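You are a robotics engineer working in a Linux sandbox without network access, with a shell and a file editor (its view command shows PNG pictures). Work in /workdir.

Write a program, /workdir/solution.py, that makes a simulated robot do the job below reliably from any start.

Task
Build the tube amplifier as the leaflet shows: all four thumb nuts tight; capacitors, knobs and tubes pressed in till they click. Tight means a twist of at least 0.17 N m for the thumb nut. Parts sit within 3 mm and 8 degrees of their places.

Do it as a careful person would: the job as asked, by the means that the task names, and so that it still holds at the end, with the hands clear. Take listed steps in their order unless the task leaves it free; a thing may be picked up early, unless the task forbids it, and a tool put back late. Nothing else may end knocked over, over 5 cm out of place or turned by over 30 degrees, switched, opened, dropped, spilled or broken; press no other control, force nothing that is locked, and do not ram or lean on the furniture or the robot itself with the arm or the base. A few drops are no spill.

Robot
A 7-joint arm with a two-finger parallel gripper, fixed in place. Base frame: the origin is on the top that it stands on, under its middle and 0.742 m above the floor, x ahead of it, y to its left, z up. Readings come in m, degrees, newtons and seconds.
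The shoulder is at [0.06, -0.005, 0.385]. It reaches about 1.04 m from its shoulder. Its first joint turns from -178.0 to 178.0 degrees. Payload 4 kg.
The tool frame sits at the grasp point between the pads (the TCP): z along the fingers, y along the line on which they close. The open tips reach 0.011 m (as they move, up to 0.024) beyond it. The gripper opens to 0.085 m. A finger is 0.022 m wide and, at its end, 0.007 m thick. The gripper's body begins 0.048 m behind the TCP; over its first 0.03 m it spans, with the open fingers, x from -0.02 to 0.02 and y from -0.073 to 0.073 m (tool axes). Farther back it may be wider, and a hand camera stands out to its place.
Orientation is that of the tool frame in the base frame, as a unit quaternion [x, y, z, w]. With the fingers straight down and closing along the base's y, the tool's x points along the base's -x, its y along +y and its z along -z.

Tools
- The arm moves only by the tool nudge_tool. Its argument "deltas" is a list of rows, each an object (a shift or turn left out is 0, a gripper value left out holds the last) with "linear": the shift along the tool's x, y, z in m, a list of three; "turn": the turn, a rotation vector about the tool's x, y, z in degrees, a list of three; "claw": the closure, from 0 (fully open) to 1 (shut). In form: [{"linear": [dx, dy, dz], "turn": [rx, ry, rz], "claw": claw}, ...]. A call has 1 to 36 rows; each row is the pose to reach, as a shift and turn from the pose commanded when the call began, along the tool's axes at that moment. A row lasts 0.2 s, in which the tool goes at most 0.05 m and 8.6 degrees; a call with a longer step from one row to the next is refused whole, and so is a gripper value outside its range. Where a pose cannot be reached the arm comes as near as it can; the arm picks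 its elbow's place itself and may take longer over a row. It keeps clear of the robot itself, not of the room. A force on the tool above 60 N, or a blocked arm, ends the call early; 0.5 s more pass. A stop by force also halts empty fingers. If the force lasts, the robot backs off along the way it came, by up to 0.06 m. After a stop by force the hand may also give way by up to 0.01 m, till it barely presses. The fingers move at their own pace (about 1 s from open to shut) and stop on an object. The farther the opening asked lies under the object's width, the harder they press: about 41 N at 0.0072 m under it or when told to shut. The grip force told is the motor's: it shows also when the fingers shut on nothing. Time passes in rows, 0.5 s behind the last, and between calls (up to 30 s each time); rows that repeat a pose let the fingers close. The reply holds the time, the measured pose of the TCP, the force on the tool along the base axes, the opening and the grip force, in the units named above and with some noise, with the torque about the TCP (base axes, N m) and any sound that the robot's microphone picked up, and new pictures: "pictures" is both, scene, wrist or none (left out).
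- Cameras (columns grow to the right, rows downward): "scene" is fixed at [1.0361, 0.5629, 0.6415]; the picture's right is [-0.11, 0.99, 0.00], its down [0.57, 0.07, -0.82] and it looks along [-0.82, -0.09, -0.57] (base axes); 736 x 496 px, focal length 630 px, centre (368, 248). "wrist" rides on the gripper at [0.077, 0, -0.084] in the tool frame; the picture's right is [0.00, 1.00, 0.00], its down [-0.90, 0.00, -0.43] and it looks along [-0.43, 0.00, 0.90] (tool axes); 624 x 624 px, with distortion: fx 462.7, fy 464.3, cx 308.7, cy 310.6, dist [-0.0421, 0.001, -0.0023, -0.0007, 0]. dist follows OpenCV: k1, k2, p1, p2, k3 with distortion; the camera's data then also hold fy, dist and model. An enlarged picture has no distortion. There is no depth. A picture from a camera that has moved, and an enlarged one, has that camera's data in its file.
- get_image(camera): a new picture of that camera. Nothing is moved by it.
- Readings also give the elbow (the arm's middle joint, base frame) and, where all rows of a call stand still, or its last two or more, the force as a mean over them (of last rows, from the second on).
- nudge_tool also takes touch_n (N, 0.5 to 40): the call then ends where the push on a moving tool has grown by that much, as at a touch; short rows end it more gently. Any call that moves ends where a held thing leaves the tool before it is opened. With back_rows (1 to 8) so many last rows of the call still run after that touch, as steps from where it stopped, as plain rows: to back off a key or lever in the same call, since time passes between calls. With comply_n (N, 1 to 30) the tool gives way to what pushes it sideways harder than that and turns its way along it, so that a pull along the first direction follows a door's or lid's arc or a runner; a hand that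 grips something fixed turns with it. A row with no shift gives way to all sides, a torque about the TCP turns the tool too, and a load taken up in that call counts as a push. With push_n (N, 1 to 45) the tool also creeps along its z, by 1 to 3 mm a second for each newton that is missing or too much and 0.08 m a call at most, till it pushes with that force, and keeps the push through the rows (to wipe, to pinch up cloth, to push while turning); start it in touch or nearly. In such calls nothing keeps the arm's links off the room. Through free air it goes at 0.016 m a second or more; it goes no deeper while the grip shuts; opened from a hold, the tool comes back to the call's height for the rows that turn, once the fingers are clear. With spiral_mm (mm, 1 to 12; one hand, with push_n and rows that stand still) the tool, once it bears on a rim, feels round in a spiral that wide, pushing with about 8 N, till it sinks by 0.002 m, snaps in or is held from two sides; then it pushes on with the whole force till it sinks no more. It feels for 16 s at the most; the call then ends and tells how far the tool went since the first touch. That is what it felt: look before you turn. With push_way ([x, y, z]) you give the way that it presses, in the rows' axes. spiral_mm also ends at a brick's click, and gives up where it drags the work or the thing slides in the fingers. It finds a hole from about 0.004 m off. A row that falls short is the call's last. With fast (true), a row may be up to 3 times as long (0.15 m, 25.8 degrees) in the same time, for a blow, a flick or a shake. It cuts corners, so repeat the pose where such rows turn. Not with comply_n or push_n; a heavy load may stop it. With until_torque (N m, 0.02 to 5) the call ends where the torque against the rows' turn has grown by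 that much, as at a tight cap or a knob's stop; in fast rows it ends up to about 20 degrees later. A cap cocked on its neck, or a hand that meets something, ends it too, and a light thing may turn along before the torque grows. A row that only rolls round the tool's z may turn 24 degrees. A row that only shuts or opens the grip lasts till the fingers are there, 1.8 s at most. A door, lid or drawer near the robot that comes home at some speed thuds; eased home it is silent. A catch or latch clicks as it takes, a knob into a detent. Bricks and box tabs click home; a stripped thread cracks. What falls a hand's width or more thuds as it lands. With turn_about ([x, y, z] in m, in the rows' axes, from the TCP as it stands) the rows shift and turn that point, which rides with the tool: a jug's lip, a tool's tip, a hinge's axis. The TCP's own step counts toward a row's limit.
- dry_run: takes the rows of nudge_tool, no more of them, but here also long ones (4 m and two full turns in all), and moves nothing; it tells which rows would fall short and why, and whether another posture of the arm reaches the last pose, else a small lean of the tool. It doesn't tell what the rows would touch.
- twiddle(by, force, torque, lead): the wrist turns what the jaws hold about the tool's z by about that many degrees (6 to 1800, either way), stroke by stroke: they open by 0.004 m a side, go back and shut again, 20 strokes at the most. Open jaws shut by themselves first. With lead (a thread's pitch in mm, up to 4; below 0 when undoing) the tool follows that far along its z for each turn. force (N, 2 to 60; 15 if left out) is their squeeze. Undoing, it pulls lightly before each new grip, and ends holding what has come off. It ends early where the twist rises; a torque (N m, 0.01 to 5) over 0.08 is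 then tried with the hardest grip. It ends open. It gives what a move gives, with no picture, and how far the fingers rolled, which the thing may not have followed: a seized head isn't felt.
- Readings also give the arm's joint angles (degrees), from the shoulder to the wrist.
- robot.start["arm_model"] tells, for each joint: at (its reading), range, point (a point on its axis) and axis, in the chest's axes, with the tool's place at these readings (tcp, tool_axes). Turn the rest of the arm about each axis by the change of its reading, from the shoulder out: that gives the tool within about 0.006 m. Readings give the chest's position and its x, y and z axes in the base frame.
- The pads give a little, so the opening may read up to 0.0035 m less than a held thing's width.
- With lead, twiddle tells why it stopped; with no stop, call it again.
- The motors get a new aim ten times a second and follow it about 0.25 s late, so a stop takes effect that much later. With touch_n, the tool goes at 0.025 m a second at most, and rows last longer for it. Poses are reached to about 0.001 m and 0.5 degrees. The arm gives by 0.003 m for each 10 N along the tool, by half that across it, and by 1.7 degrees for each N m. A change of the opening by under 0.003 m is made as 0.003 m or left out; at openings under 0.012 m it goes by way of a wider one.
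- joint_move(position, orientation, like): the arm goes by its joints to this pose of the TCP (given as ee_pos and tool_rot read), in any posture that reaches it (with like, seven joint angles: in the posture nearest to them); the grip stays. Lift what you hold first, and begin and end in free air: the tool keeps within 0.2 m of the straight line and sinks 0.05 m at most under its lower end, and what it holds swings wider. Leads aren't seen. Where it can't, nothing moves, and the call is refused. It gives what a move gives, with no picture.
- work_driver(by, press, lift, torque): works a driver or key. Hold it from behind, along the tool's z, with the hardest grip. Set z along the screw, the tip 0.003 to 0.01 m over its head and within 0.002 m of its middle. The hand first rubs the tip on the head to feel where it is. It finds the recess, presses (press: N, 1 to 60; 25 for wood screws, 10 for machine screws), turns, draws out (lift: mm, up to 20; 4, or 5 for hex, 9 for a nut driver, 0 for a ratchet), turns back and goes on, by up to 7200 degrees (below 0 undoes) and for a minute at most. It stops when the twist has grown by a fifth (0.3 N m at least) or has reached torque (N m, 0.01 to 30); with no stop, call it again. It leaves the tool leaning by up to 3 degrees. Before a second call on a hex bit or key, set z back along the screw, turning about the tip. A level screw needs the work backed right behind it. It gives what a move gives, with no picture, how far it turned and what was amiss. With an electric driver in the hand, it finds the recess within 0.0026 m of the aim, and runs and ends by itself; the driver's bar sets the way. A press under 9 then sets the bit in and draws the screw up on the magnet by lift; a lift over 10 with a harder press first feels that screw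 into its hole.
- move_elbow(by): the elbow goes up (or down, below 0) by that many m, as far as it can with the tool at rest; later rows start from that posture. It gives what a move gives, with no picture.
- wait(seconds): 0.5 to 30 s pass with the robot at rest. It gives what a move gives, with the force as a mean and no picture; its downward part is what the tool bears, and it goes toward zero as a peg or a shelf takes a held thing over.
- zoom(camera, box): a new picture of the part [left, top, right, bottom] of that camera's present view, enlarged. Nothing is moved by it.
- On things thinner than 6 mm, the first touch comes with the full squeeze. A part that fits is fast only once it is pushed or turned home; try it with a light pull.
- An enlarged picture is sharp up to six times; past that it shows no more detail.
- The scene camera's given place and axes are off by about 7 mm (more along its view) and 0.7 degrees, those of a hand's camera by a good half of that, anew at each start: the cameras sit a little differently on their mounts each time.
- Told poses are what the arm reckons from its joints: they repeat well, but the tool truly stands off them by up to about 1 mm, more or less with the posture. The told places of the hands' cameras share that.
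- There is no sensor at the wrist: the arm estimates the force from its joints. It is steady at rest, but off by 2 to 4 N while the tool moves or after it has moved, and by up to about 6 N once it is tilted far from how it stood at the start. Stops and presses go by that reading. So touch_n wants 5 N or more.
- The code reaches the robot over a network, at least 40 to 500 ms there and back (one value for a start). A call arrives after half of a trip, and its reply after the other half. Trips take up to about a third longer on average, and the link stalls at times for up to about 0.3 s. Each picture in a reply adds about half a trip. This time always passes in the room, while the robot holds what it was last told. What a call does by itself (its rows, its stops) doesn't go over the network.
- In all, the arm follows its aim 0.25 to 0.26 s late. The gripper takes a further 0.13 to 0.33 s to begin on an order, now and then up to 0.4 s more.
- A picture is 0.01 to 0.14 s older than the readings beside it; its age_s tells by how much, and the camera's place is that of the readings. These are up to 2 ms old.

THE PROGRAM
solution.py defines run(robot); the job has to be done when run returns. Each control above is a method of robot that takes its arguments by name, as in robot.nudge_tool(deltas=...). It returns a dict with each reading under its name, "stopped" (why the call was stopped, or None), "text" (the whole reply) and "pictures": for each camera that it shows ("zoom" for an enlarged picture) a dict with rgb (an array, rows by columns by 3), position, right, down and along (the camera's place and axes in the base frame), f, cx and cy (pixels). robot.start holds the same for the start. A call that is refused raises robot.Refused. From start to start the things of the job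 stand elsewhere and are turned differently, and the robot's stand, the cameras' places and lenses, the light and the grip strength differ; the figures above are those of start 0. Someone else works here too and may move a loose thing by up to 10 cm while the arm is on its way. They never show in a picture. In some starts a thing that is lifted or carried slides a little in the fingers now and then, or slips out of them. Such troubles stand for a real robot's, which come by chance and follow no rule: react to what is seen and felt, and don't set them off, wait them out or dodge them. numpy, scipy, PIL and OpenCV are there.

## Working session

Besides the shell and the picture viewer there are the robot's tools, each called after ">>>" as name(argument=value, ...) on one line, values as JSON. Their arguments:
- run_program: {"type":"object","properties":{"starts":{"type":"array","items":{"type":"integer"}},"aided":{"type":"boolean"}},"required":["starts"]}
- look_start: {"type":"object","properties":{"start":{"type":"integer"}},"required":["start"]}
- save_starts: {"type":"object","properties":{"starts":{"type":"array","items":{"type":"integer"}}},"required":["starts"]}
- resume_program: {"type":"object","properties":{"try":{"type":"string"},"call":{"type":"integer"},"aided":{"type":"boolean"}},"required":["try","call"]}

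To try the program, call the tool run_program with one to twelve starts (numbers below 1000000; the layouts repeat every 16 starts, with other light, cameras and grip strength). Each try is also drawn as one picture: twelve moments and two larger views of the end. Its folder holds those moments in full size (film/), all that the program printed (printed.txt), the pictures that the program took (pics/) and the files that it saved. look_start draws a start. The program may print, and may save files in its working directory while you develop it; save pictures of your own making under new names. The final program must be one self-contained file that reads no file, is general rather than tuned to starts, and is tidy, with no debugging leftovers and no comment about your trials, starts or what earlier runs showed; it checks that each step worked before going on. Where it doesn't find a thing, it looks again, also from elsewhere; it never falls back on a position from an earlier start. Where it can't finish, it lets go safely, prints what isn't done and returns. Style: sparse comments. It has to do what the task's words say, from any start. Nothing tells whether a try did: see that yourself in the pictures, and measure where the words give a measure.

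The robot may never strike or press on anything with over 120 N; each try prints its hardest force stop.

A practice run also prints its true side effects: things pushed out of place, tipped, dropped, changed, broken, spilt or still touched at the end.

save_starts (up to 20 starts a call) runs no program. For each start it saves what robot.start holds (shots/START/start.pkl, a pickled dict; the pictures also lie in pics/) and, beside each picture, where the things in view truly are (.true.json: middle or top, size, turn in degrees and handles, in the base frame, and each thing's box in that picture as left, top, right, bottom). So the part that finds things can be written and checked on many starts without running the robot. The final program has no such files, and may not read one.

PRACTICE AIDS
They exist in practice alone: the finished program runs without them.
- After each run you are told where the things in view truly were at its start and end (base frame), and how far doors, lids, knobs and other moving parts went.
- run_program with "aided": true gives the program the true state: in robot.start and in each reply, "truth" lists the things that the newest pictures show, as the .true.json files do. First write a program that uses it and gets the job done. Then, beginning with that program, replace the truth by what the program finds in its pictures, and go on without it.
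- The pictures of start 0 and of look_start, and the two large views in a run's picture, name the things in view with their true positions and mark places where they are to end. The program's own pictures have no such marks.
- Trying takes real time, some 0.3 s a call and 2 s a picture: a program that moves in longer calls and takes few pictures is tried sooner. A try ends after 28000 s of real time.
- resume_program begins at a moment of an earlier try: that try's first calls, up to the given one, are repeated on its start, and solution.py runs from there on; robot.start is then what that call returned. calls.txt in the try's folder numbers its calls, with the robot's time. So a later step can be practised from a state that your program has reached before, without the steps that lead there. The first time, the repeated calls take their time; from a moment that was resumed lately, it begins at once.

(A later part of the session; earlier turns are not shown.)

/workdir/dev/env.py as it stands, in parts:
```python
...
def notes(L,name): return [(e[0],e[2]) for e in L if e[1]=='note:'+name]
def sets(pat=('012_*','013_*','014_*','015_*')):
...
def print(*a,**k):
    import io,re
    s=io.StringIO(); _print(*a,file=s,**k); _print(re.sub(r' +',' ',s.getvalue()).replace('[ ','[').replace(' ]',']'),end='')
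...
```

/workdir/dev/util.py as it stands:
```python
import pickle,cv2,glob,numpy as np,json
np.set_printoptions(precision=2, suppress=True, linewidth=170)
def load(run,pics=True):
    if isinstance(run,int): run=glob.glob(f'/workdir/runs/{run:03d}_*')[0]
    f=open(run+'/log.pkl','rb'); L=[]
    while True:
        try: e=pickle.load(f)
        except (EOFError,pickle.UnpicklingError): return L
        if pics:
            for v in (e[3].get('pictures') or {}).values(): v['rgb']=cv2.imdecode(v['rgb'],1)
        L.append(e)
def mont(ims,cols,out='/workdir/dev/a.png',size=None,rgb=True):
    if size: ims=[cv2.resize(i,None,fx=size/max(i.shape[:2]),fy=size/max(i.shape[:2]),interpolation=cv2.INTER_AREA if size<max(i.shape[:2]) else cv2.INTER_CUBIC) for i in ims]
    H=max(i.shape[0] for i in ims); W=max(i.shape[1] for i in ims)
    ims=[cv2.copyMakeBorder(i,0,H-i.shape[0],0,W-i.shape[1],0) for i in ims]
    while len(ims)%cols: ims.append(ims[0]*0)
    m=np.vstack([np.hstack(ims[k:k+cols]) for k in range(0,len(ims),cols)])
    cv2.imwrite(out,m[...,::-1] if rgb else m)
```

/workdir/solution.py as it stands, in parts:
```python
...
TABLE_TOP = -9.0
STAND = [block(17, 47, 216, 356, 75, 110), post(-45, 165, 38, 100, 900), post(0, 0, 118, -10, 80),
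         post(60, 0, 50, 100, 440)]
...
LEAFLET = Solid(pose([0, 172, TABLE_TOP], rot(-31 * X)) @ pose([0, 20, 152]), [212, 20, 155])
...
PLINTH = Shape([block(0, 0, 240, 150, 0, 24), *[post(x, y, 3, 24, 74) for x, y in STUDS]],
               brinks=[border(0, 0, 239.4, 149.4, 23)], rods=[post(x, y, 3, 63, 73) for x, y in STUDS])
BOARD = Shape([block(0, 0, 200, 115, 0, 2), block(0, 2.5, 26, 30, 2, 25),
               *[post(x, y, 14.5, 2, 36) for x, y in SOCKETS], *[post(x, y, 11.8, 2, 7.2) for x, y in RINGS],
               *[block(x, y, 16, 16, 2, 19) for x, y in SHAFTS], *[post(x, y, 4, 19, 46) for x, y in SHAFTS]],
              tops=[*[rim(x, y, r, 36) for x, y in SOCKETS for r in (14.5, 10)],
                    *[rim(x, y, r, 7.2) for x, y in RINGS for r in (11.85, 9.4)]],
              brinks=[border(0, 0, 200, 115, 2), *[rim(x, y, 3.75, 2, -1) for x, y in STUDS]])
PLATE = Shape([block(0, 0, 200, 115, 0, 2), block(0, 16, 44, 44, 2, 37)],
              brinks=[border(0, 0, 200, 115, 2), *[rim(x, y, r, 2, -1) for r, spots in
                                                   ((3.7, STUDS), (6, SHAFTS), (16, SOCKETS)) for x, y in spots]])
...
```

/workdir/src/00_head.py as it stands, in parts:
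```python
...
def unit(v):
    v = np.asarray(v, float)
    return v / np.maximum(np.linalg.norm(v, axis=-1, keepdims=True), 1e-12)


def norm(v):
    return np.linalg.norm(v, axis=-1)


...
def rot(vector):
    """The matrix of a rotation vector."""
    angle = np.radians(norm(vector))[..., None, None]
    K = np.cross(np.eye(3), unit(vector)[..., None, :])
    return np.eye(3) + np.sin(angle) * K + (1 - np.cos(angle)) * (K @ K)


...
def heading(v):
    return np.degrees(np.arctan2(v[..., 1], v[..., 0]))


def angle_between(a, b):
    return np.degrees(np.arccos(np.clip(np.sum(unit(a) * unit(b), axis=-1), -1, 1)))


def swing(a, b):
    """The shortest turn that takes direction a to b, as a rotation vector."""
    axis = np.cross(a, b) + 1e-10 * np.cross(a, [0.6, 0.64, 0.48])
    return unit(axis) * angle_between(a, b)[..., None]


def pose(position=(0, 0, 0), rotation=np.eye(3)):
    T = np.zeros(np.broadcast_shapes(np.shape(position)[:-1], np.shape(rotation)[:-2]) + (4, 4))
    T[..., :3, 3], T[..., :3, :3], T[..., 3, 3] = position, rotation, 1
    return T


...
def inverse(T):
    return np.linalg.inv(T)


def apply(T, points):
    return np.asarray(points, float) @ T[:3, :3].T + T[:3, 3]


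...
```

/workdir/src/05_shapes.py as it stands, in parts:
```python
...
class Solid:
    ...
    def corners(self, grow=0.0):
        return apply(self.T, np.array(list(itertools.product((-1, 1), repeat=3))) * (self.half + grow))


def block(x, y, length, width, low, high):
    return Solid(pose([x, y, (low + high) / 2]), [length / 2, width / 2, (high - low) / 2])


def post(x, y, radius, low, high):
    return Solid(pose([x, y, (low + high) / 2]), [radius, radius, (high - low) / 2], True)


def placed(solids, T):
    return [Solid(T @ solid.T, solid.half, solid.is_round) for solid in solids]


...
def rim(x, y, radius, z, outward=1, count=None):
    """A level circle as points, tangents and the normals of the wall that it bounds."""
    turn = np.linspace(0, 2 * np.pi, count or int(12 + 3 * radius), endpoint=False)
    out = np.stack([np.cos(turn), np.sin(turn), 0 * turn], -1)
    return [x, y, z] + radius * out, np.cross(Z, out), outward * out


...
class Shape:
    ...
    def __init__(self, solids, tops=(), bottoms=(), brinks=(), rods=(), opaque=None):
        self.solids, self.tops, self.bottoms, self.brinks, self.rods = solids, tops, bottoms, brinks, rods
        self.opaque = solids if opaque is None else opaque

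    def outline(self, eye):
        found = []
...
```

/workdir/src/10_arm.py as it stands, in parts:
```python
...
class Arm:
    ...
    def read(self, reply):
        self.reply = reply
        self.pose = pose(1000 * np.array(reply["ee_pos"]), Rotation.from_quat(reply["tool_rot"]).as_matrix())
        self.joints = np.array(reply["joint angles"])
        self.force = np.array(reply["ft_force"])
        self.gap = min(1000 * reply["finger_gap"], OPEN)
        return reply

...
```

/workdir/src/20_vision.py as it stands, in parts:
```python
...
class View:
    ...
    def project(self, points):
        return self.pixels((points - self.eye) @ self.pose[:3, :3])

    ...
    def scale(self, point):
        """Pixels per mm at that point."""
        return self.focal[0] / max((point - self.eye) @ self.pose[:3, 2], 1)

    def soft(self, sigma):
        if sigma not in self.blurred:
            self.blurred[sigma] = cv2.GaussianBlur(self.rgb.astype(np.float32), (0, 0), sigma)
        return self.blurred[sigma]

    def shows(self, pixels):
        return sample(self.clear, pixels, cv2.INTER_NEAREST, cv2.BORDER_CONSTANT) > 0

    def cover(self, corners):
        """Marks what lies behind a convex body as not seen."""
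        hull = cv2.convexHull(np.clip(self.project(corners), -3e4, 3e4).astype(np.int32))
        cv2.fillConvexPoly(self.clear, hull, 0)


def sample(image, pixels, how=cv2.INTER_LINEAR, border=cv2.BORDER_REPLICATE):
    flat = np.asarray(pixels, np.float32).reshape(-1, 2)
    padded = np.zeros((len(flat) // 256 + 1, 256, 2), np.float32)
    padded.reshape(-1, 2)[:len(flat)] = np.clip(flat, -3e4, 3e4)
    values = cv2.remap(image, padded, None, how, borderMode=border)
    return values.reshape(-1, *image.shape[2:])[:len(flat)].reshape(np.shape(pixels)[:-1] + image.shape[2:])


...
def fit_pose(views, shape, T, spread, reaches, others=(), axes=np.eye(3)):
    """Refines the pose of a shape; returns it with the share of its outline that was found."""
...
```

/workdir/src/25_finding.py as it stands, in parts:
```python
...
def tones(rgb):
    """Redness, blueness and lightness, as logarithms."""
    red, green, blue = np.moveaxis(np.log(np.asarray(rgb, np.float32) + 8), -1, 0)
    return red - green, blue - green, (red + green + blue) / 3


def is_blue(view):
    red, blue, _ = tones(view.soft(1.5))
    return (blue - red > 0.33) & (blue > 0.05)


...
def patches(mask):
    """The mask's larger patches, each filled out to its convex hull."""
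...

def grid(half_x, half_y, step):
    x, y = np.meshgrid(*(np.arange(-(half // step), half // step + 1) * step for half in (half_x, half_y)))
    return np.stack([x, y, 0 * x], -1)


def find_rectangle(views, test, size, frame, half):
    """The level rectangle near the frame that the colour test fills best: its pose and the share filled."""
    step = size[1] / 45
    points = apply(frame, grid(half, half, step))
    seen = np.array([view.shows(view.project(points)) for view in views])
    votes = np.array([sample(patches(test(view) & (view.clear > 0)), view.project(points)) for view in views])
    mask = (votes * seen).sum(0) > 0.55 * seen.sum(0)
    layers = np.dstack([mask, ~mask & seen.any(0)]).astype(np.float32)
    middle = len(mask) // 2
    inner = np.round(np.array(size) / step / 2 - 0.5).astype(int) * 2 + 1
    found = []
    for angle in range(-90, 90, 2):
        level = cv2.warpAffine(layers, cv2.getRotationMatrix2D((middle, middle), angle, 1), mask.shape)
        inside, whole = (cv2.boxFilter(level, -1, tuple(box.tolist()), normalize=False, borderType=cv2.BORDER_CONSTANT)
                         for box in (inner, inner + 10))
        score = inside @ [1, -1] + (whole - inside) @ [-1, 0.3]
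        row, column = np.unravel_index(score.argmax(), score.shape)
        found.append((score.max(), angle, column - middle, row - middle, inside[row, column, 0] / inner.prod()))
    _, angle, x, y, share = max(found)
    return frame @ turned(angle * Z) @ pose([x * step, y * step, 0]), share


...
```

View /workdir/dev/a.png

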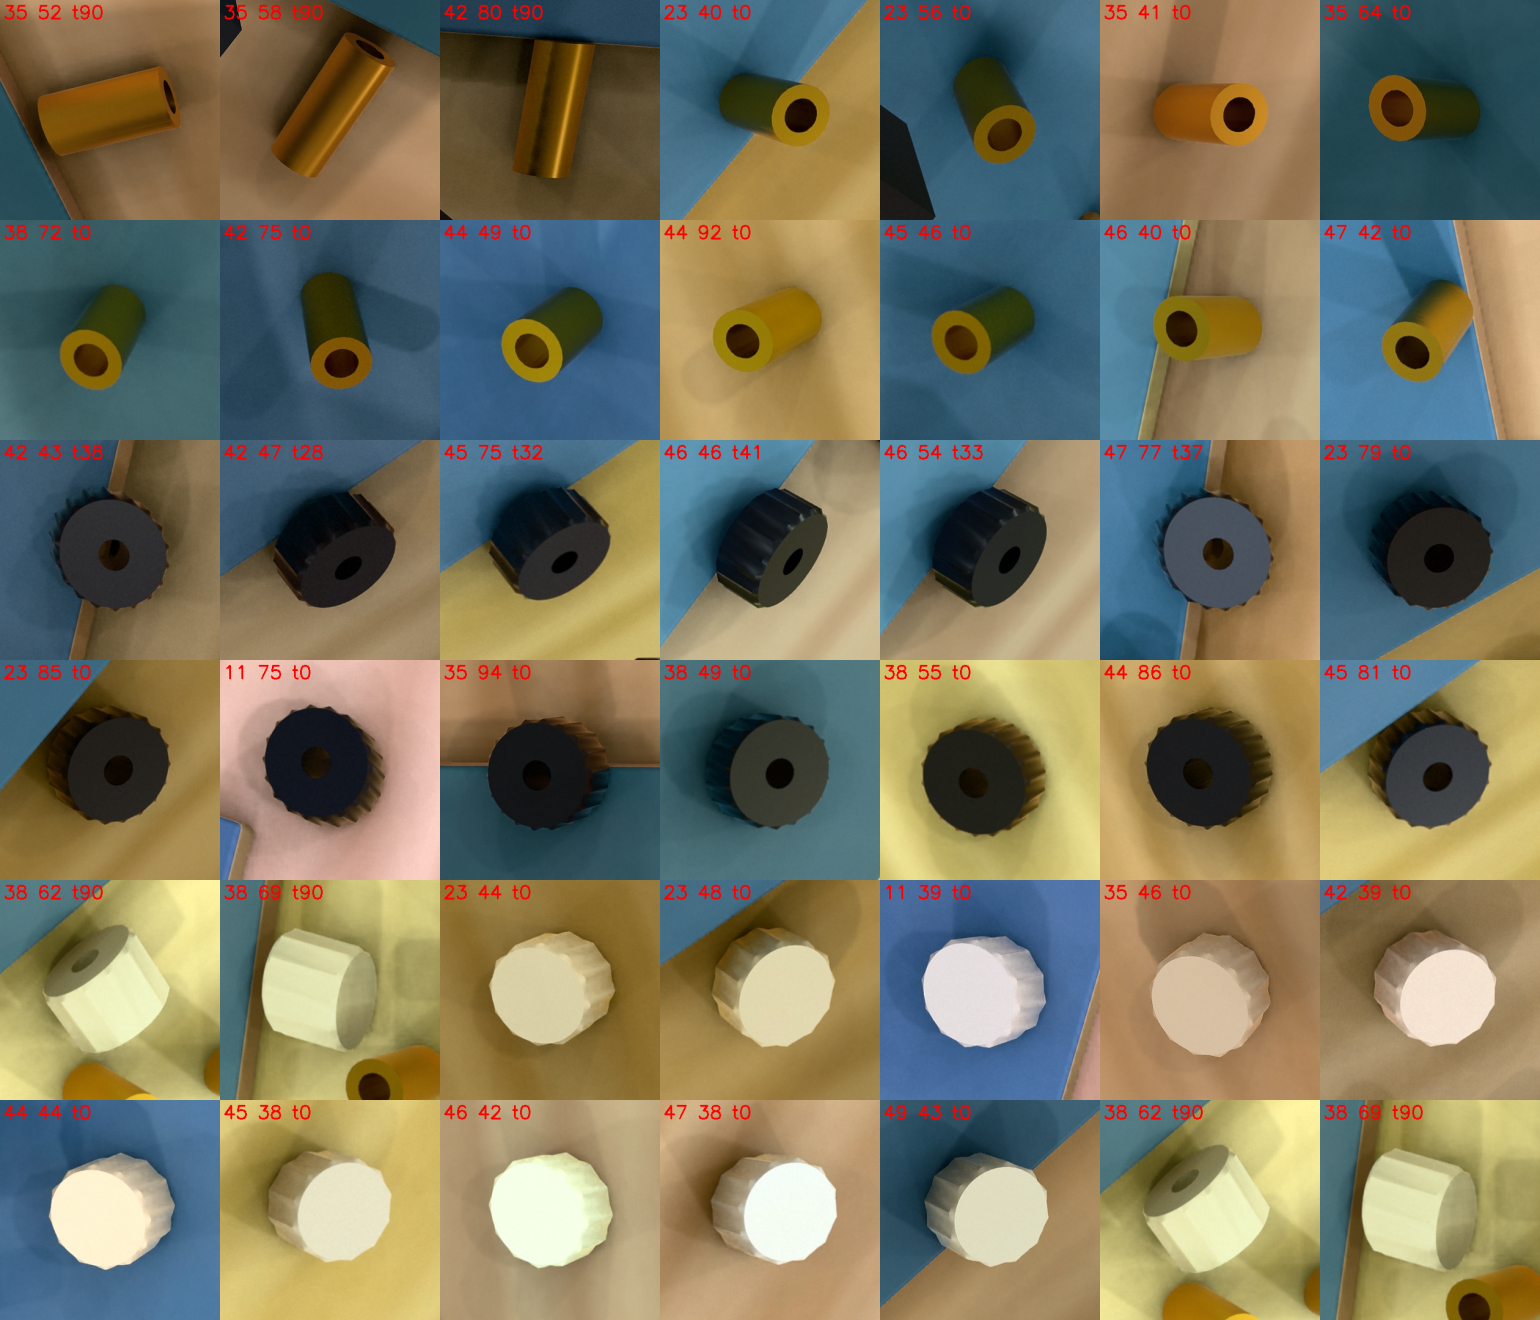

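```bash
cd /workdir; python3 - <<'E'
import re
s=open('src/05_shapes.py').read()
s=s.replace('''        self.opaque = solids if opaque is None else opaque
''','''        self.opaque = solids if opaque is None else opaque
        self.skin = np.concatenate([solid.skin() for solid in solids])
''')
s=s.replace('''

def block(''','''
    def skin(self, step=12.0):
        """Points all over the solid."""
        local = np.array(list(itertools.product(*(np.linspace(-1, 1, 2 * int(h / step + 1) + 1) for h in self.half))))
        local = local[np.abs(local).max(1) > 0.99]
        if self.is_round:
            local[:, :2] /= np.maximum(norm(local[:, :2]), 1)[:, None]
        return apply(self.T, local * self.half)


def block(''',1)
s=s.rstrip('\n')+'''


class Round(Shape):
    """A turned part by its profile of (radius, z, sharp) from the foot up; its origin is its middle."""

    def __init__(self, profile, solids):
        super().__init__(solids, opaque=[])
        self.profile = np.array(profile, float)
        self.radius, self.half = self.profile[:, :2].max(0)

    def depth(self, axis):
        """How far below its middle the part reaches with its axis in that direction."""
        return np.max(self.profile[:, 0] * norm(axis[..., None, :2]) - self.profile[:, 1] * axis[..., 2:], axis=-1)

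    def outline(self, eye, step=1.0):
        radii, heights, sharp = self.profile.T
        toward, span = np.radians(heading(eye)), max(norm(eye[:2]), 1e-6)
        normals = unit(np.diff(self.profile[:, :2], axis=0))[:, ::-1] * [1, -1]
        bias = normals[:, 1] * (eye[2] - heights[1:]) - normals[:, 0] * radii[1:]
        found = []
        for k in range(1, len(radii) - 1):
            points, tangents, out = rim(0, 0, radii[k], heights[k], count=int(6.3 * radii[k] / step) + 4)
            below, above = normals[k - 1:k + 1, :1] * (out @ eye) + bias[k - 1:k + 1, None] > 0
            keep = below | above if sharp[k] else below ^ above
            found.append((points[keep], tangents[keep]))
        for k in np.flatnonzero(np.abs(bias) < np.abs(normals[:, 0]) * span):
            for turn in toward + np.array([-1, 1]) * np.arccos(-bias[k] / (normals[k, 0] * span)):
                a, b = np.c_[np.outer(radii[k:k + 2], [np.cos(turn), np.sin(turn)]), heights[k:k + 2]]
                count = round(norm(np.cross(b - a, unit(eye))) / step)
                points = a + (np.arange(count)[:, None] + 0.5) * (b - a) / max(count, 1)
                found.append((points, 0 * points + unit(b - a)))
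        points, tangents = (np.concatenate(column) for column in zip(*found))
        way = points[:, None] + unit(eye - points)[:, None] * np.array([1, 2, 4, 7, 12, 20, 32])[:, None]
        keep = np.all(norm(way[..., :2]) > np.interp(way[..., 2], heights, radii) - 0.3, axis=1)
        return points[keep], tangents[keep]


'''
open('src/05_shapes.py','w').write(s)
s=open('src/17_things.py').read().rstrip('\n')+'''

SPACER = Round([(0, -14, 0), (3.6, -14, 1), (6.5, -14, 1), (6.5, 14, 1), (3.6, 14, 1), (0, 14, 0)],
               [post(0, 0, 6.5, -14, 14)])
CAPACITOR = Round([(0, -11, 0), (8, -11, 0), (9, -10, 0), (9, 9.8, 0), (8.2, 10.8, 0), (0, 11, 0)],
                  [post(0, 0, 9, -11, 11)])
NUT = Round([(0, -6, 0), (11.2, -6, 0), (12, -5, 0), (12, 5, 0), (11.2, 6, 1), (3.1, 6, 1), (0, 6, 0)],
            [post(0, 0, 12.2, -6, 6)])
KNOB = Round([(0, -8.5, 0), (10.5, -8.5, 1), (11.2, -7.5, 0), (11.2, 7.5, 0), (10.5, 8.5, 1), (0, 8.5, 0)],
             [post(0, 0, 11.3, -8.5, 8.5)])
TUBE = Round([(0, -35, 0), (9, -35, 0), (9, -24, 0), (14, -24, 1), (14, -10, 1), (12.5, -10, 0), (12.5, 22.5, 0),
              (11.5, 27.3, 0), (8.8, 31.3, 0), (4.8, 34, 0), (0, 35, 0)],
             [post(0, 0, 9.5, -35, -24), post(0, 0, 14, -24, -10), post(0, 0, 12.5, -10, 35)])


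'''
open('src/17_things.py','w').write(s)
E
cat > src/27_parts.py <<'E'
def edge_field(view, pixels, density):
    """Edge direction (as a doubled angle) and clearness over a grid of pixels."""
    sigma = max(round(0.5 * norm(pixels[0, 1] - pixels[0, 0]) * 2) / 2, 0.7)
    patch = np.log(sample(view.soft(sigma), pixels) + 12)
    slope = (cv2.Scharr(patch, -1, 1, 0) + 1j * cv2.Scharr(patch, -1, 0, 1)) / 32
    field = np.sum(slope ** 2, axis=-1)
    strength = np.abs(field)
    field /= strength + 0.5 * ndimage.maximum_filter(strength, 5) + 0.03 ** 2
    return 1.5 * field * ndimage.minimum_filter(view.shows(pixels), 3)


def likely_axes(shape):
    tilts = np.arange(0, 91, 15) if shape is not TUBE else [0, 62, 77, 92, 107]
    step = 10 if shape is not TUBE else 7
    return np.array([rot(side * Z) @ rot(tilt * Y) @ Z for tilt in tilts
                     for side in np.linspace(0, 360, int(360 / step * np.sin(np.radians(tilt))) + 1, endpoint=False)])


def search_part(views, shape, point, radius, levels, likeness=None):
    """Poses near the point, on one of the levels, at which the part's outline matches; the best first."""
    density = 1.0 if shape is not TUBE else 0.75
    axes = likely_axes(shape)
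    spots = grid(radius, radius, 1 / density).reshape(-1, 3)
    spots = spots[norm(spots) <= radius] + point * [1, 1, 0]
    heights = np.add.outer(shape.depth(axes), levels)
    scores = np.zeros((*heights.shape, len(spots)))
    margin, half = int(1.2 * density * np.hypot(shape.radius, shape.half)) + 2, int(density * (radius + 20))
    for view in views:
        pitch, middle = view.scale(point) / density, view.project(point)
        pixels = middle + pitch * grid(half + margin, half + margin, 1)[..., :2]
        windows = np.lib.stride_tricks.sliding_window_view(edge_field(view, pixels, density), (2 * half + 1,) * 2)
        for k, axis in enumerate(axes):
            T = pose([*point[:2], heights[k].mean()], rot(swing(Z, axis)))
            points, tangents = shape.outline(apply(inverse(T), view.eye), 2 / density)
            start, end = (view.project(apply(T, p)) for p in (points, points + 0.1 * tangents))
            column, row = np.clip(np.round((start - view.project(T[:3, 3])) / pitch), -margin, margin).astype(int).T
            match = -np.tensordot((unit(end - start) @ [1, -1j]) ** 2, windows[row + margin, column + margin], 1).real
            places = (view.project(spots + heights[k][:, None, None] * Z) - middle) / pitch + half
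            scores[k] += sample(match.astype(np.float32), places, border=cv2.BORDER_CONSTANT) / len(points) / len(views)
    found = []
    for k, axis in enumerate(axes):
        level, spot = np.unravel_index(scores[k].argmax(), scores[k].shape)
        found.append((scores[k].max(), pose(spots[spot] + heights[k, level] * Z, rot(swing(Z, axis)))))
    return sorted(found, key=lambda one: -one[0])


E
cat >> dev/env.py <<'E'
KIND={'brass spacer':SPACER,'capacitor':CAPACITOR,'thumb nut':NUT,'control knob':KNOB,'amplifier tube':TUBE}
def closes(L,V):
    G={}
    for n,k in notes(L,'close'): G.setdefault(str(k['t']),(k['t'],[]))[1].append(V[n])
    return list(G.values())
def crop(v,c,half,size=300,pts=None,txt=''):
    s=v.scale(c); k=size/(2*half*s); p=v.project(c)
    M=np.array([[k,0,size/2-k*p[0]],[0,k,size/2-k*p[1]]]); im=cv2.warpAffine(v.rgb,M,(size,size),flags=cv2.INTER_CUBIC)
    if pts is not None:
        for q in v.project(pts)@M[:,:2].T+M[:,2]: cv2.circle(im,(int(q[0]*16),int(q[1]*16)),12,(255,0,0),-1,cv2.LINE_AA,4)
    cv2.putText(im,txt,(2,12),0,.45,(255,0,255),1); return im
E
cat > dev/t.py <<'E'
from env import *
import time
res=[];rng=np.random.default_rng(0)
for s,L,c,V in sets():
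    z=c['board'][2,3]
    for t,views in closes(L,V):
        sh=KIND[t['name']]; p=1000*np.array(t['centre']); t0=time.time()
        f=search_part(views,sh,p+rng.uniform(-8,8,3)*[1,1,0],20,[z,z-9]); t1=time.time()
        T,share=fit_pose(views,sh,f[0][1],[3,3,3,8,8,0],[2,1.5,1],axes=f[0][1][:3,:3])
        T,share=fit_pose(views,sh,T,[3,3,3,8,8,0],[1,.8,.6],axes=T[:3,:3])
        res.append((s,t,[v.n for v in views],T))
        tl=angle_between(T[:3,2],Z)
        if norm(T[:3,3]-p)>2.5 or min(abs(tl-t['tilt']),abs(180-tl-t['tilt']))>4 or s=='23': print(s,t['name'],t['tilt'],round(tl),T[:3,3]-p,round(f[0][0],2),round(share,2),round(t1-t0,1))
pickle.dump(res,open('dev/fits.pkl','wb'))
E
python3 dev/t.py
```

```text
23 brass spacer 0 0 [0.7 -0.72 -1.46] 0.59 0.97 0.6
23 control knob 0 0 [0.1 -0.74 -0.6] 0.68 0.81 0.7
23 control knob 0 0 [0.62 0.08 -0.24] 0.61 0.77 0.7
23 brass spacer 0 0 [0.34 0.2 -0.42] 0.63 0.96 0.6
23 capacitor 90 90 [-0.24 0.47 -0.33] 0.68 0.91 0.8
23 capacitor 90 90 [0.21 0.21 -0.49] 0.6 0.9 0.7
23 amplifier tube 92 92 [-0.06 -1.04 -0.61] 0.43 0.55 1.5
23 thumb nut 0 3 [0.12 -0.64 -1.21] 0.6 0.49 0.8
23 thumb nut 0 2 [0.55 0.8 -0.62] 0.62 0.58 0.8
23 amplifier tube 92 92 [1.38 0.06 -0.5] 0.25 0.49 1.5
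11 amplifier tube 92 62 [-2.34 -3.28 19.86] 0.22 0.38 1.5
11 thumb nut 0 4 [-0.57 1.11 -0.83] 0.74 0.58 0.7
35 amplifier tube 0 1 [-0.9 1.36 -2.28] 0.5 0.76 1.1
44 control knob 0 1 [0.79 -2.26 3.38] 0.68 0.61 0.7
44 brass spacer 0 0 [1.67 -1.72 3.52] 0.69 0.96 0.6
44 capacitor 90 87 [2.03 -2.25 2.71] 0.54 0.53 0.8
44 capacitor 90 89 [1.17 -1.86 3.49] 0.53 0.64 0.8
44 amplifier tube 107 107 [0.6 -1.81 2.88] 0.31 0.46 1.5
44 thumb nut 0 5 [0.47 -1.58 3.5] 0.57 0.42 0.8
44 thumb nut 0 4 [0.62 -1.64 3.76] 0.61 0.58 0.7
44 brass spacer 0 0 [0.62 -1.47 2.8] 0.53 0.95 0.4
46 thumb nut 41 89 [-0.34 1.06 1.29] 0.55 0.46 0.8
```

```bash
cd /workdir; cat > dev/t2.py <<'E'
from env import *
res=pickle.load(open('dev/fits.pkl','rb'))
# rectified side views: sample the plane through the axis facing the eye
out={}
for s,L,c,V in sets():
    for s2,t,ns,T in res:
        if s2!=s or t['tilt']<20 or s=='44': continue
        for n in ns:
            v=V[n]; a=T[:3,2]; e=unit(v.eye-T[:3,3]); 
            u=unit(np.cross(a,e)); H=40 if 'tube' in t['name'] else 16
            g=grid(H,16,1/12.); P=T[:3,3]+g[...,:1]*a+g[...,1:2]*u
            im=sample(v.rgb,v.project(P),cv2.INTER_CUBIC).copy(); im=(255*(im/255.)**.7).astype(np.uint8)
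            cx,cy=im.shape[1]//2,im.shape[0]//2
            for i in range(-40,41):
                for j in range(-15,16):
                    if i%5==0 and j%5==0: cv2.circle(im,(cx+12*i,cy+12*j),2,(255,0,0),-1)
                    elif i%5==0 or j%5==0: cv2.circle(im,(cx+12*i,cy+12*j),0,(255,0,0),-1)
            out.setdefault(t['name'],[]).append((abs(a@e),im))
A={k:[i for _,i in sorted(v,key=lambda x:x[0])] for k,v in out.items()}
print({k:np.round(sorted(x for x,_ in v)[:4],2) for k,v in out.items()})
h=lambda l:np.hstack(l)
mont([h(A['amplifier tube'][:2]),h(A['capacitor'][:2]+A['control knob'][:1]+A['thumb nut'][1:2]+A['brass spacer'][:1])],1)
E
python3 dev/t2.py
```

```text
{'capacitor': array([0. , 0.02, 0.03, 0.07]), 'amplifier tube': array([0.01, 0.03, 0.05, 0.06]), 'brass spacer': array([0.08, 0.18, 0.26, 0.27]), 'control knob': array([0.15, 0.41, 0.42]), 'thumb nut': array([0.41, 0.45, 0.46, 0.47])}
```

View /workdir/dev/a.png

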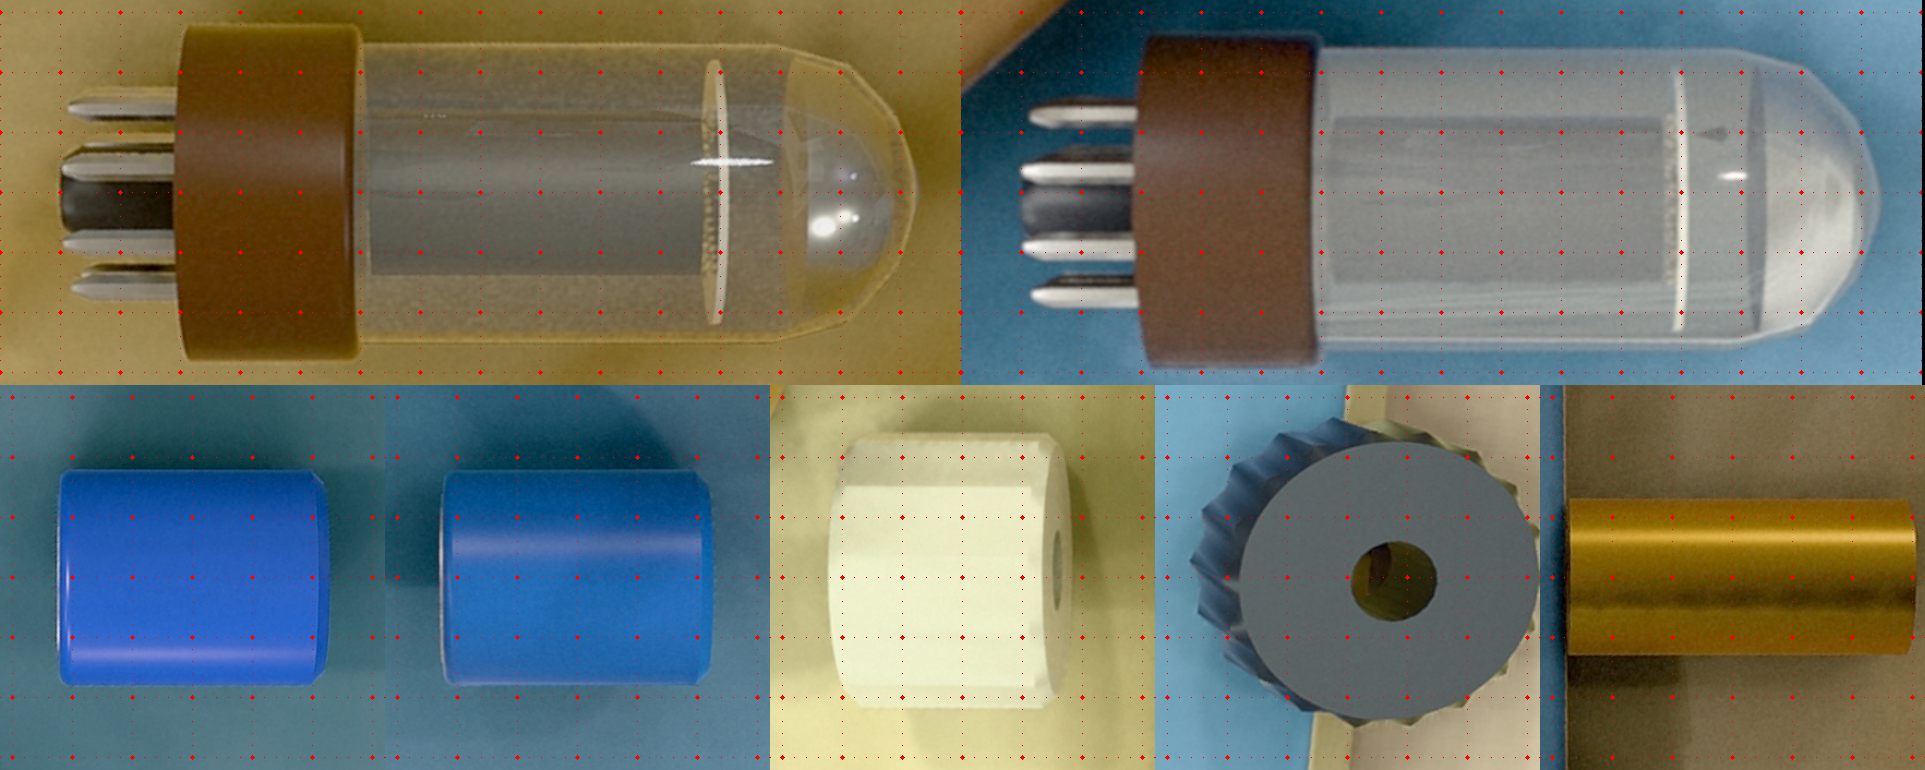

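```bash
cd /workdir; python3 - <<'E'
s=open('src/17_things.py').read()
i=s.index('NUT = Round')
s=s[:i]+'''NUT = Round([(0, -6, 0), (3.3, -6, 1), (11.4, -6, 0), (12.1, -5, 0), (12.1, 5, 0), (11.4, 6, 1), (3.3, 6, 1), (0, 6, 0)],
            [post(0, 0, 12.3, -6, 6)])
KNOB = Round([(0, -8.5, 0), (10.4, -8.5, 1), (11.3, -7.5, 0), (11.3, 7.5, 0), (10.5, 8.5, 1), (0, 8.5, 0)],
             [post(0, 0, 11.4, -8.5, 8.5)])
TUBE = Round([(0, -35, 0), (9, -34, 0), (9, -25.2, 0), (14, -25.2, 1), (14, -10.9, 1), (12.5, -10.7, 0),
              (12.5, 24, 0), (10.8, 29.6, 0), (6.3, 33.9, 0), (0, 35.4, 0)],
             [post(0, 0, 9.5, -35, -25), post(0, 0, 14, -25, -11), post(0, 0, 12.5, -11, 35)])


'''
open('src/17_things.py','w').write(s)
E
cat > dev/t.py <<'E'
from env import *
res=pickle.load(open('dev/fits.pkl','rb'))
for s,L,c,V in sets():
    M=c['M']; S=[V[n] for n,_ in notes(L,'survey')]
    def col(P):
        o=[]
        for v in S:
            px=v.project(P); k=v.shows(px); o.append(sample(v.soft(.7),px[k]))
        return np.concatenate(o)
    line=f"{s} mat {np.median(col(apply(M,grid(380,15,10).reshape(-1,3)+[0,-125,0])),0).round()} tab {np.median(col(apply(M,grid(250,60,10).reshape(-1,3)+[150,-260,-9])),0).round()}"
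    for name in KIND:
        P=np.concatenate([apply(T,np.random.uniform(-4,4,(30,3))+([0,0,-18] if 'tube' in name else 0)) for s2,t,ns,T in res if s2==s and t['name']==name])
        line+=f" {name.split()[-1][:4]} {np.median(col(P),0).round()}"
    print(line.replace('.',''))
    if s in('11',): mont([v.rgb for v in S],3,size=500)
E
python3 dev/t.py
```

```text
23 mat [67 107 130] tab [165 135 72] spac [56 48 4] capa [14 70 146] nut [26 22 18] knob [225 216 175] tube [52 26 1]
11 mat [70 103 150] tab [221 179 166] spac [60 52 7] capa [15 61 163] nut [18 19 26] knob [203 197 200] tube [52 51 55]
35 mat [60 94 106] tab [172 134 94] spac [124 74 11] capa [26 70 178] nut [20 19 18] knob [218 196 167] tube [59 30 27]
38 mat [81 119 127] tab [237 223 141] spac [114 88 5] capa [23 67 150] nut [35 35 27] knob [234 236 183] tube [58 58 37]
42 mat [67 97 120] tab [158 133 95] spac [113 66 3] capa [13 52 117] nut [33 28 29] knob [224 207 188] tube [53 31 19]
44 mat [81 121 162] tab [205 170 105] spac [113 92 10] capa [29 70 201] nut [24 23 24] knob [254 243 212] tube [58 34 21]
45 mat [86 131 161] tab [218 194 109] spac [137 109 4] capa [37 80 186] nut [39 41 46] knob [241 237 205] tube [51 29 15]
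46 mat [93 150 179] tab [201 180 138] spac [113 92 11] capa [38 82 190] nut [33 36 38] knob [255 255 250] tube [58 45 27]
47 mat [74 111 143] tab [198 163 120] spac [63 66 17] capa [23 68 201] nut [21 27 34] knob [245 252 242] tube [51 33 32]
49 mat [60 96 115] tab [170 139 92] spac [90 63 7] capa [16 59 129] nut [40 39 39] knob [232 230 200] tube [48 34 23]
```

View /workdir/dev/a.png

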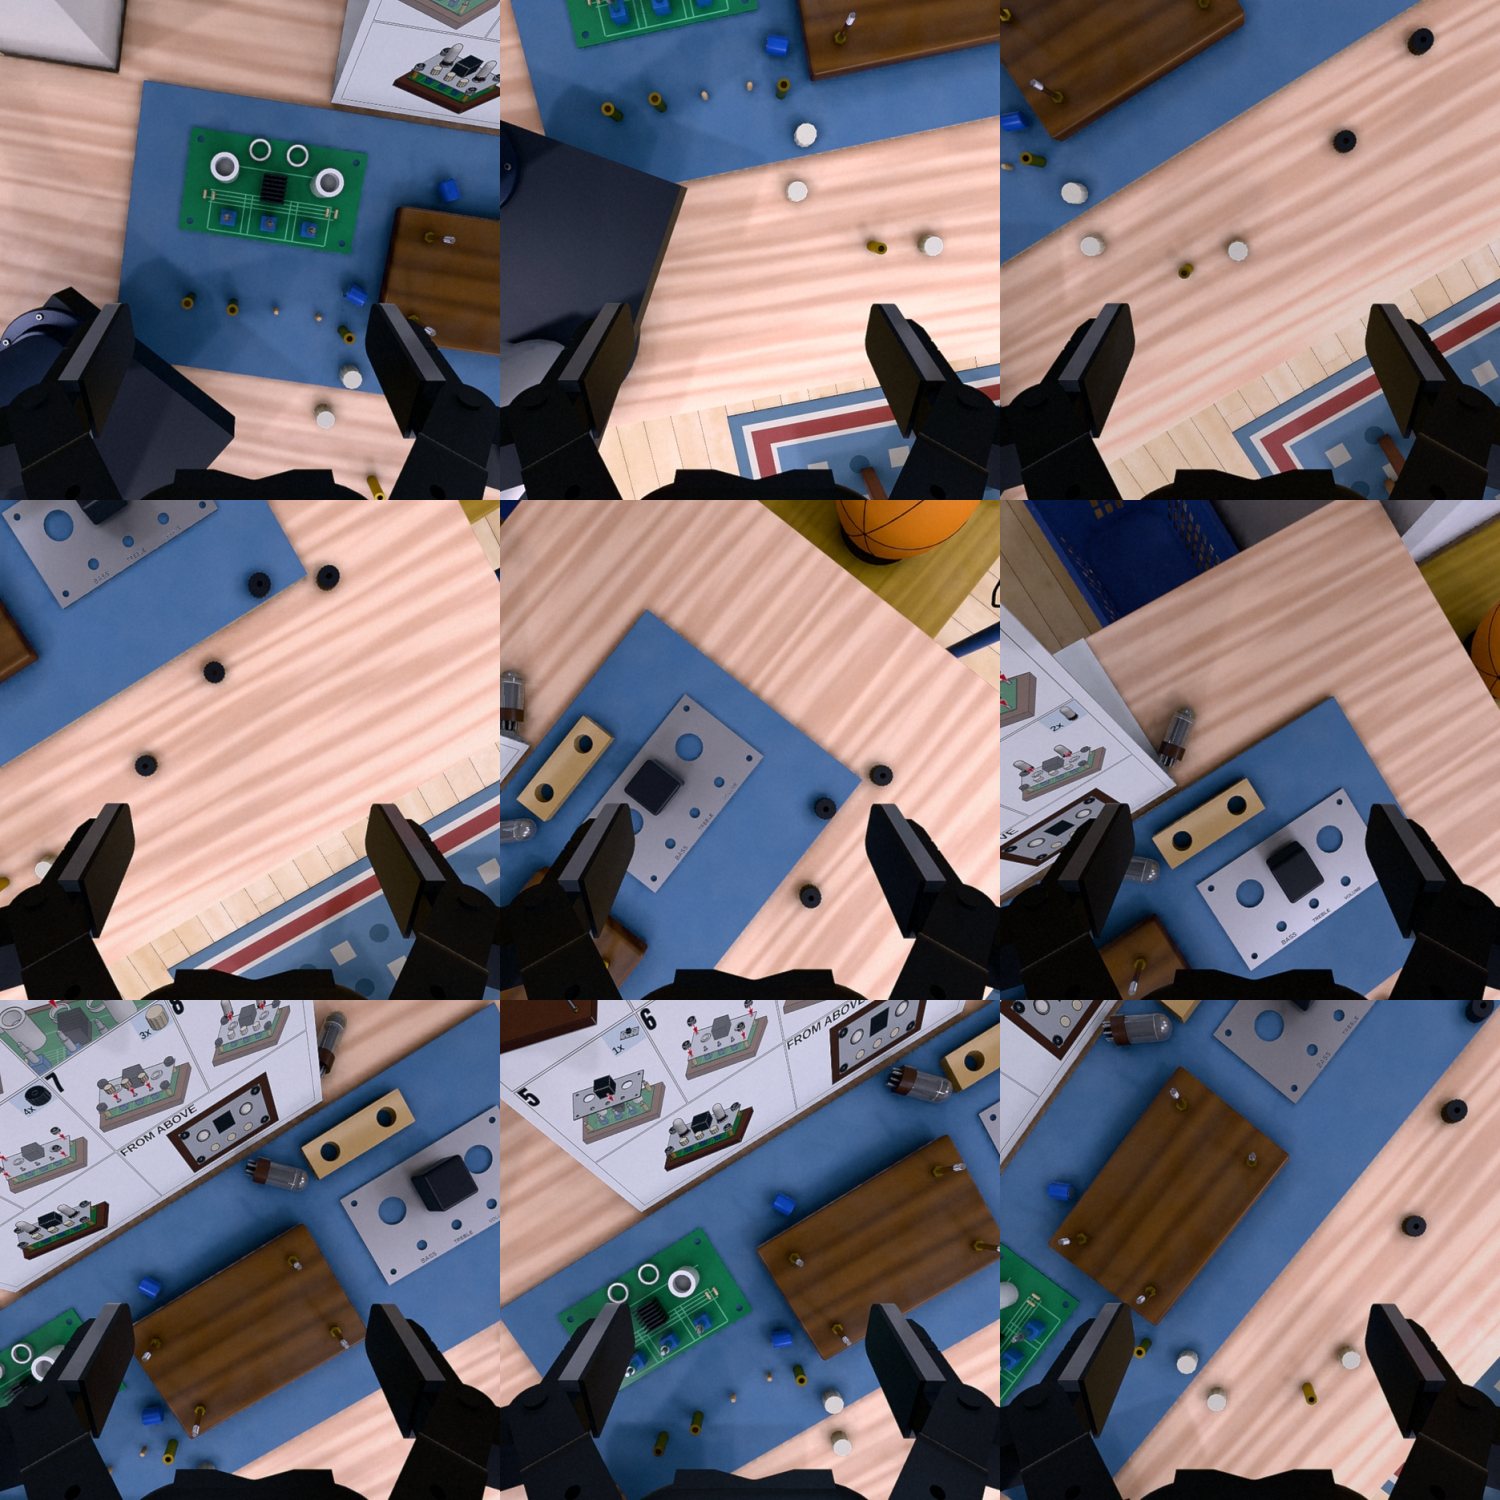

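```bash
cd /workdir; python3 - <<'E'
s=open('src/25_finding.py').read()
i=s.index('def is_blue'); j=s.index('def grid')
s=s[:i]+'''def blue_sheet(view):
    """The larger blue patches, each filled out to its convex hull."""
    red, blue, _ = tones(view.soft(1.5))
    mask = ((red < -0.2) & (blue - red > 0.15)) * view.clear
    filled = np.zeros(mask.shape, np.float32)
    for contour in cv2.findContours(cv2.morphologyEx(mask, cv2.MORPH_OPEN, np.ones((3, 3))),
                                    cv2.RETR_EXTERNAL, cv2.CHAIN_APPROX_SIMPLE)[0]:
        if cv2.contourArea(contour) > 400:
            cv2.fillConvexPoly(filled, cv2.convexHull(contour), 1)
    return filled


class Palette:
    """Judges colours against those of the mat and the table, so that the light does not matter."""

    def __init__(self, views, mat):
        colours = []
        for points in (grid(400, 150, 10), grid(400, 60, 10) + [0, -240, TABLE_TOP]):
            spots = [view.project(apply(mat, points)) for view in views]
            seen = [sample(view.rgb, pixels[view.shows(pixels)]) for view, pixels in zip(views, spots)]
            colours.append(np.transpose(tones(np.concatenate(seen))))
        coolness = colours[0] @ [-1, 1, 0]
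        self.mat, self.table = np.median(colours[0][coolness > 0.15], axis=0), np.median(colours[1], axis=0)

    def likeness(self, shape, rgb):
        """How well colours suit that thing, from 0 to 1."""
        red, blue, light = tones(rgb)
        (mat_red, mat_blue, mat_light), (wood_red, wood_blue, wood_light) = self.mat, self.table
        cool = (blue - red - wood_blue + wood_red) / (mat_blue - mat_red - wood_blue + wood_red)
        margins = {
            BOARD: lambda: (mat_blue - blue - 0.25, mat_red - red + 0.15),
            PLINTH: lambda: (0.2 - cool, red - wood_red - 0.03, wood_light - light - 0.35),
            PLATE: lambda: (cool - 0.17, 0.8 - cool, red - mat_red - 0.12, wood_red - red + 0.05),
            CAPACITOR: lambda: (blue - mat_blue - 0.27, cool - 1.25),
            SPACER: lambda: (wood_blue - blue - 0.45, 0.5 * (wood_blue - blue) - red + wood_red),
            NUT: lambda: (mat_light - light - 0.55, cool + 0.4, 1.15 - cool),
            KNOB: lambda: (2 * (cool - 0.13), 0.75 - cool, light - mat_light - 0.25),
            TUBE: lambda: (red - wood_red - 0.05, wood_light - light - 0.7, red - wood_red + 0.2 * (blue - wood_blue)),
        }[shape]()
        return np.clip(0.5 + 5 * np.min(margins, axis=0), 0, 1).astype(np.float32)


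'''+s[j:]
s=s.replace('''    """The level rectangle near the frame that the colour test fills best: its pose and the share filled."""''','''    """The level rectangle near the frame that is best filled by test(view): its pose and the share filled."""''')
s=s.replace("sample(patches(test(view) & (view.clear > 0)), view.project(points))","sample(test(view), view.project(points))")
open('src/25_finding.py','w').write(s)
E
cat > dev/t.py <<'E'
from env import *
import copy
ims=[]
for s,L,c,V in sets():
    if s not in sys.argv[1:]: continue
    M=c['M']; S=[V[n] for n,_ in notes(L,'survey')]
    for v in S:
        for so in STAND[:1]+placed([LEAFLET],M): v.cover(so.corners(0))
    pal=Palette(S,M); print(s,pal.mat,pal.table)
    P=apply(M,grid(520,330,2)[::-1]+[0,-30,8])
    seen=np.array([v.shows(v.project(P)) for v in S]); n=np.maximum(seen.sum(0),1)
    ims.append((sum(sample(v.soft(.7),v.project(P))*k[...,None] for v,k in zip(S,seen))/n[...,None]).astype(np.uint8))
    def m(sh): return sum(pal.likeness(sh,sample(v.soft(1),v.project(P)))*k for v,k in zip(S,seen))/n
    for g in ((PLINTH,BOARD,PLATE),(SPACER,KNOB,CAPACITOR),(TUBE,NUT,NUT)):
        ims.append((np.dstack([m(x) for x in g])*255).astype(np.uint8))
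mont(ims,4,size=450)
E
python3 dev/t.py 23 11 35 38 42
```

```text
23 [-0.47 0.19 4.53] [0.2 -0.6 4.79]
11 [-0.38 0.37 4.6] [0.2 -0.07 5.27]
35 [-0.45 0.11 4.42] [0.24 -0.33 4.93]
38 [-0.39 0.06 4.62] [0.05 -0.44 5.29]
42 [-0.37 0.21 4.47] [0.16 -0.32 4.87]
```

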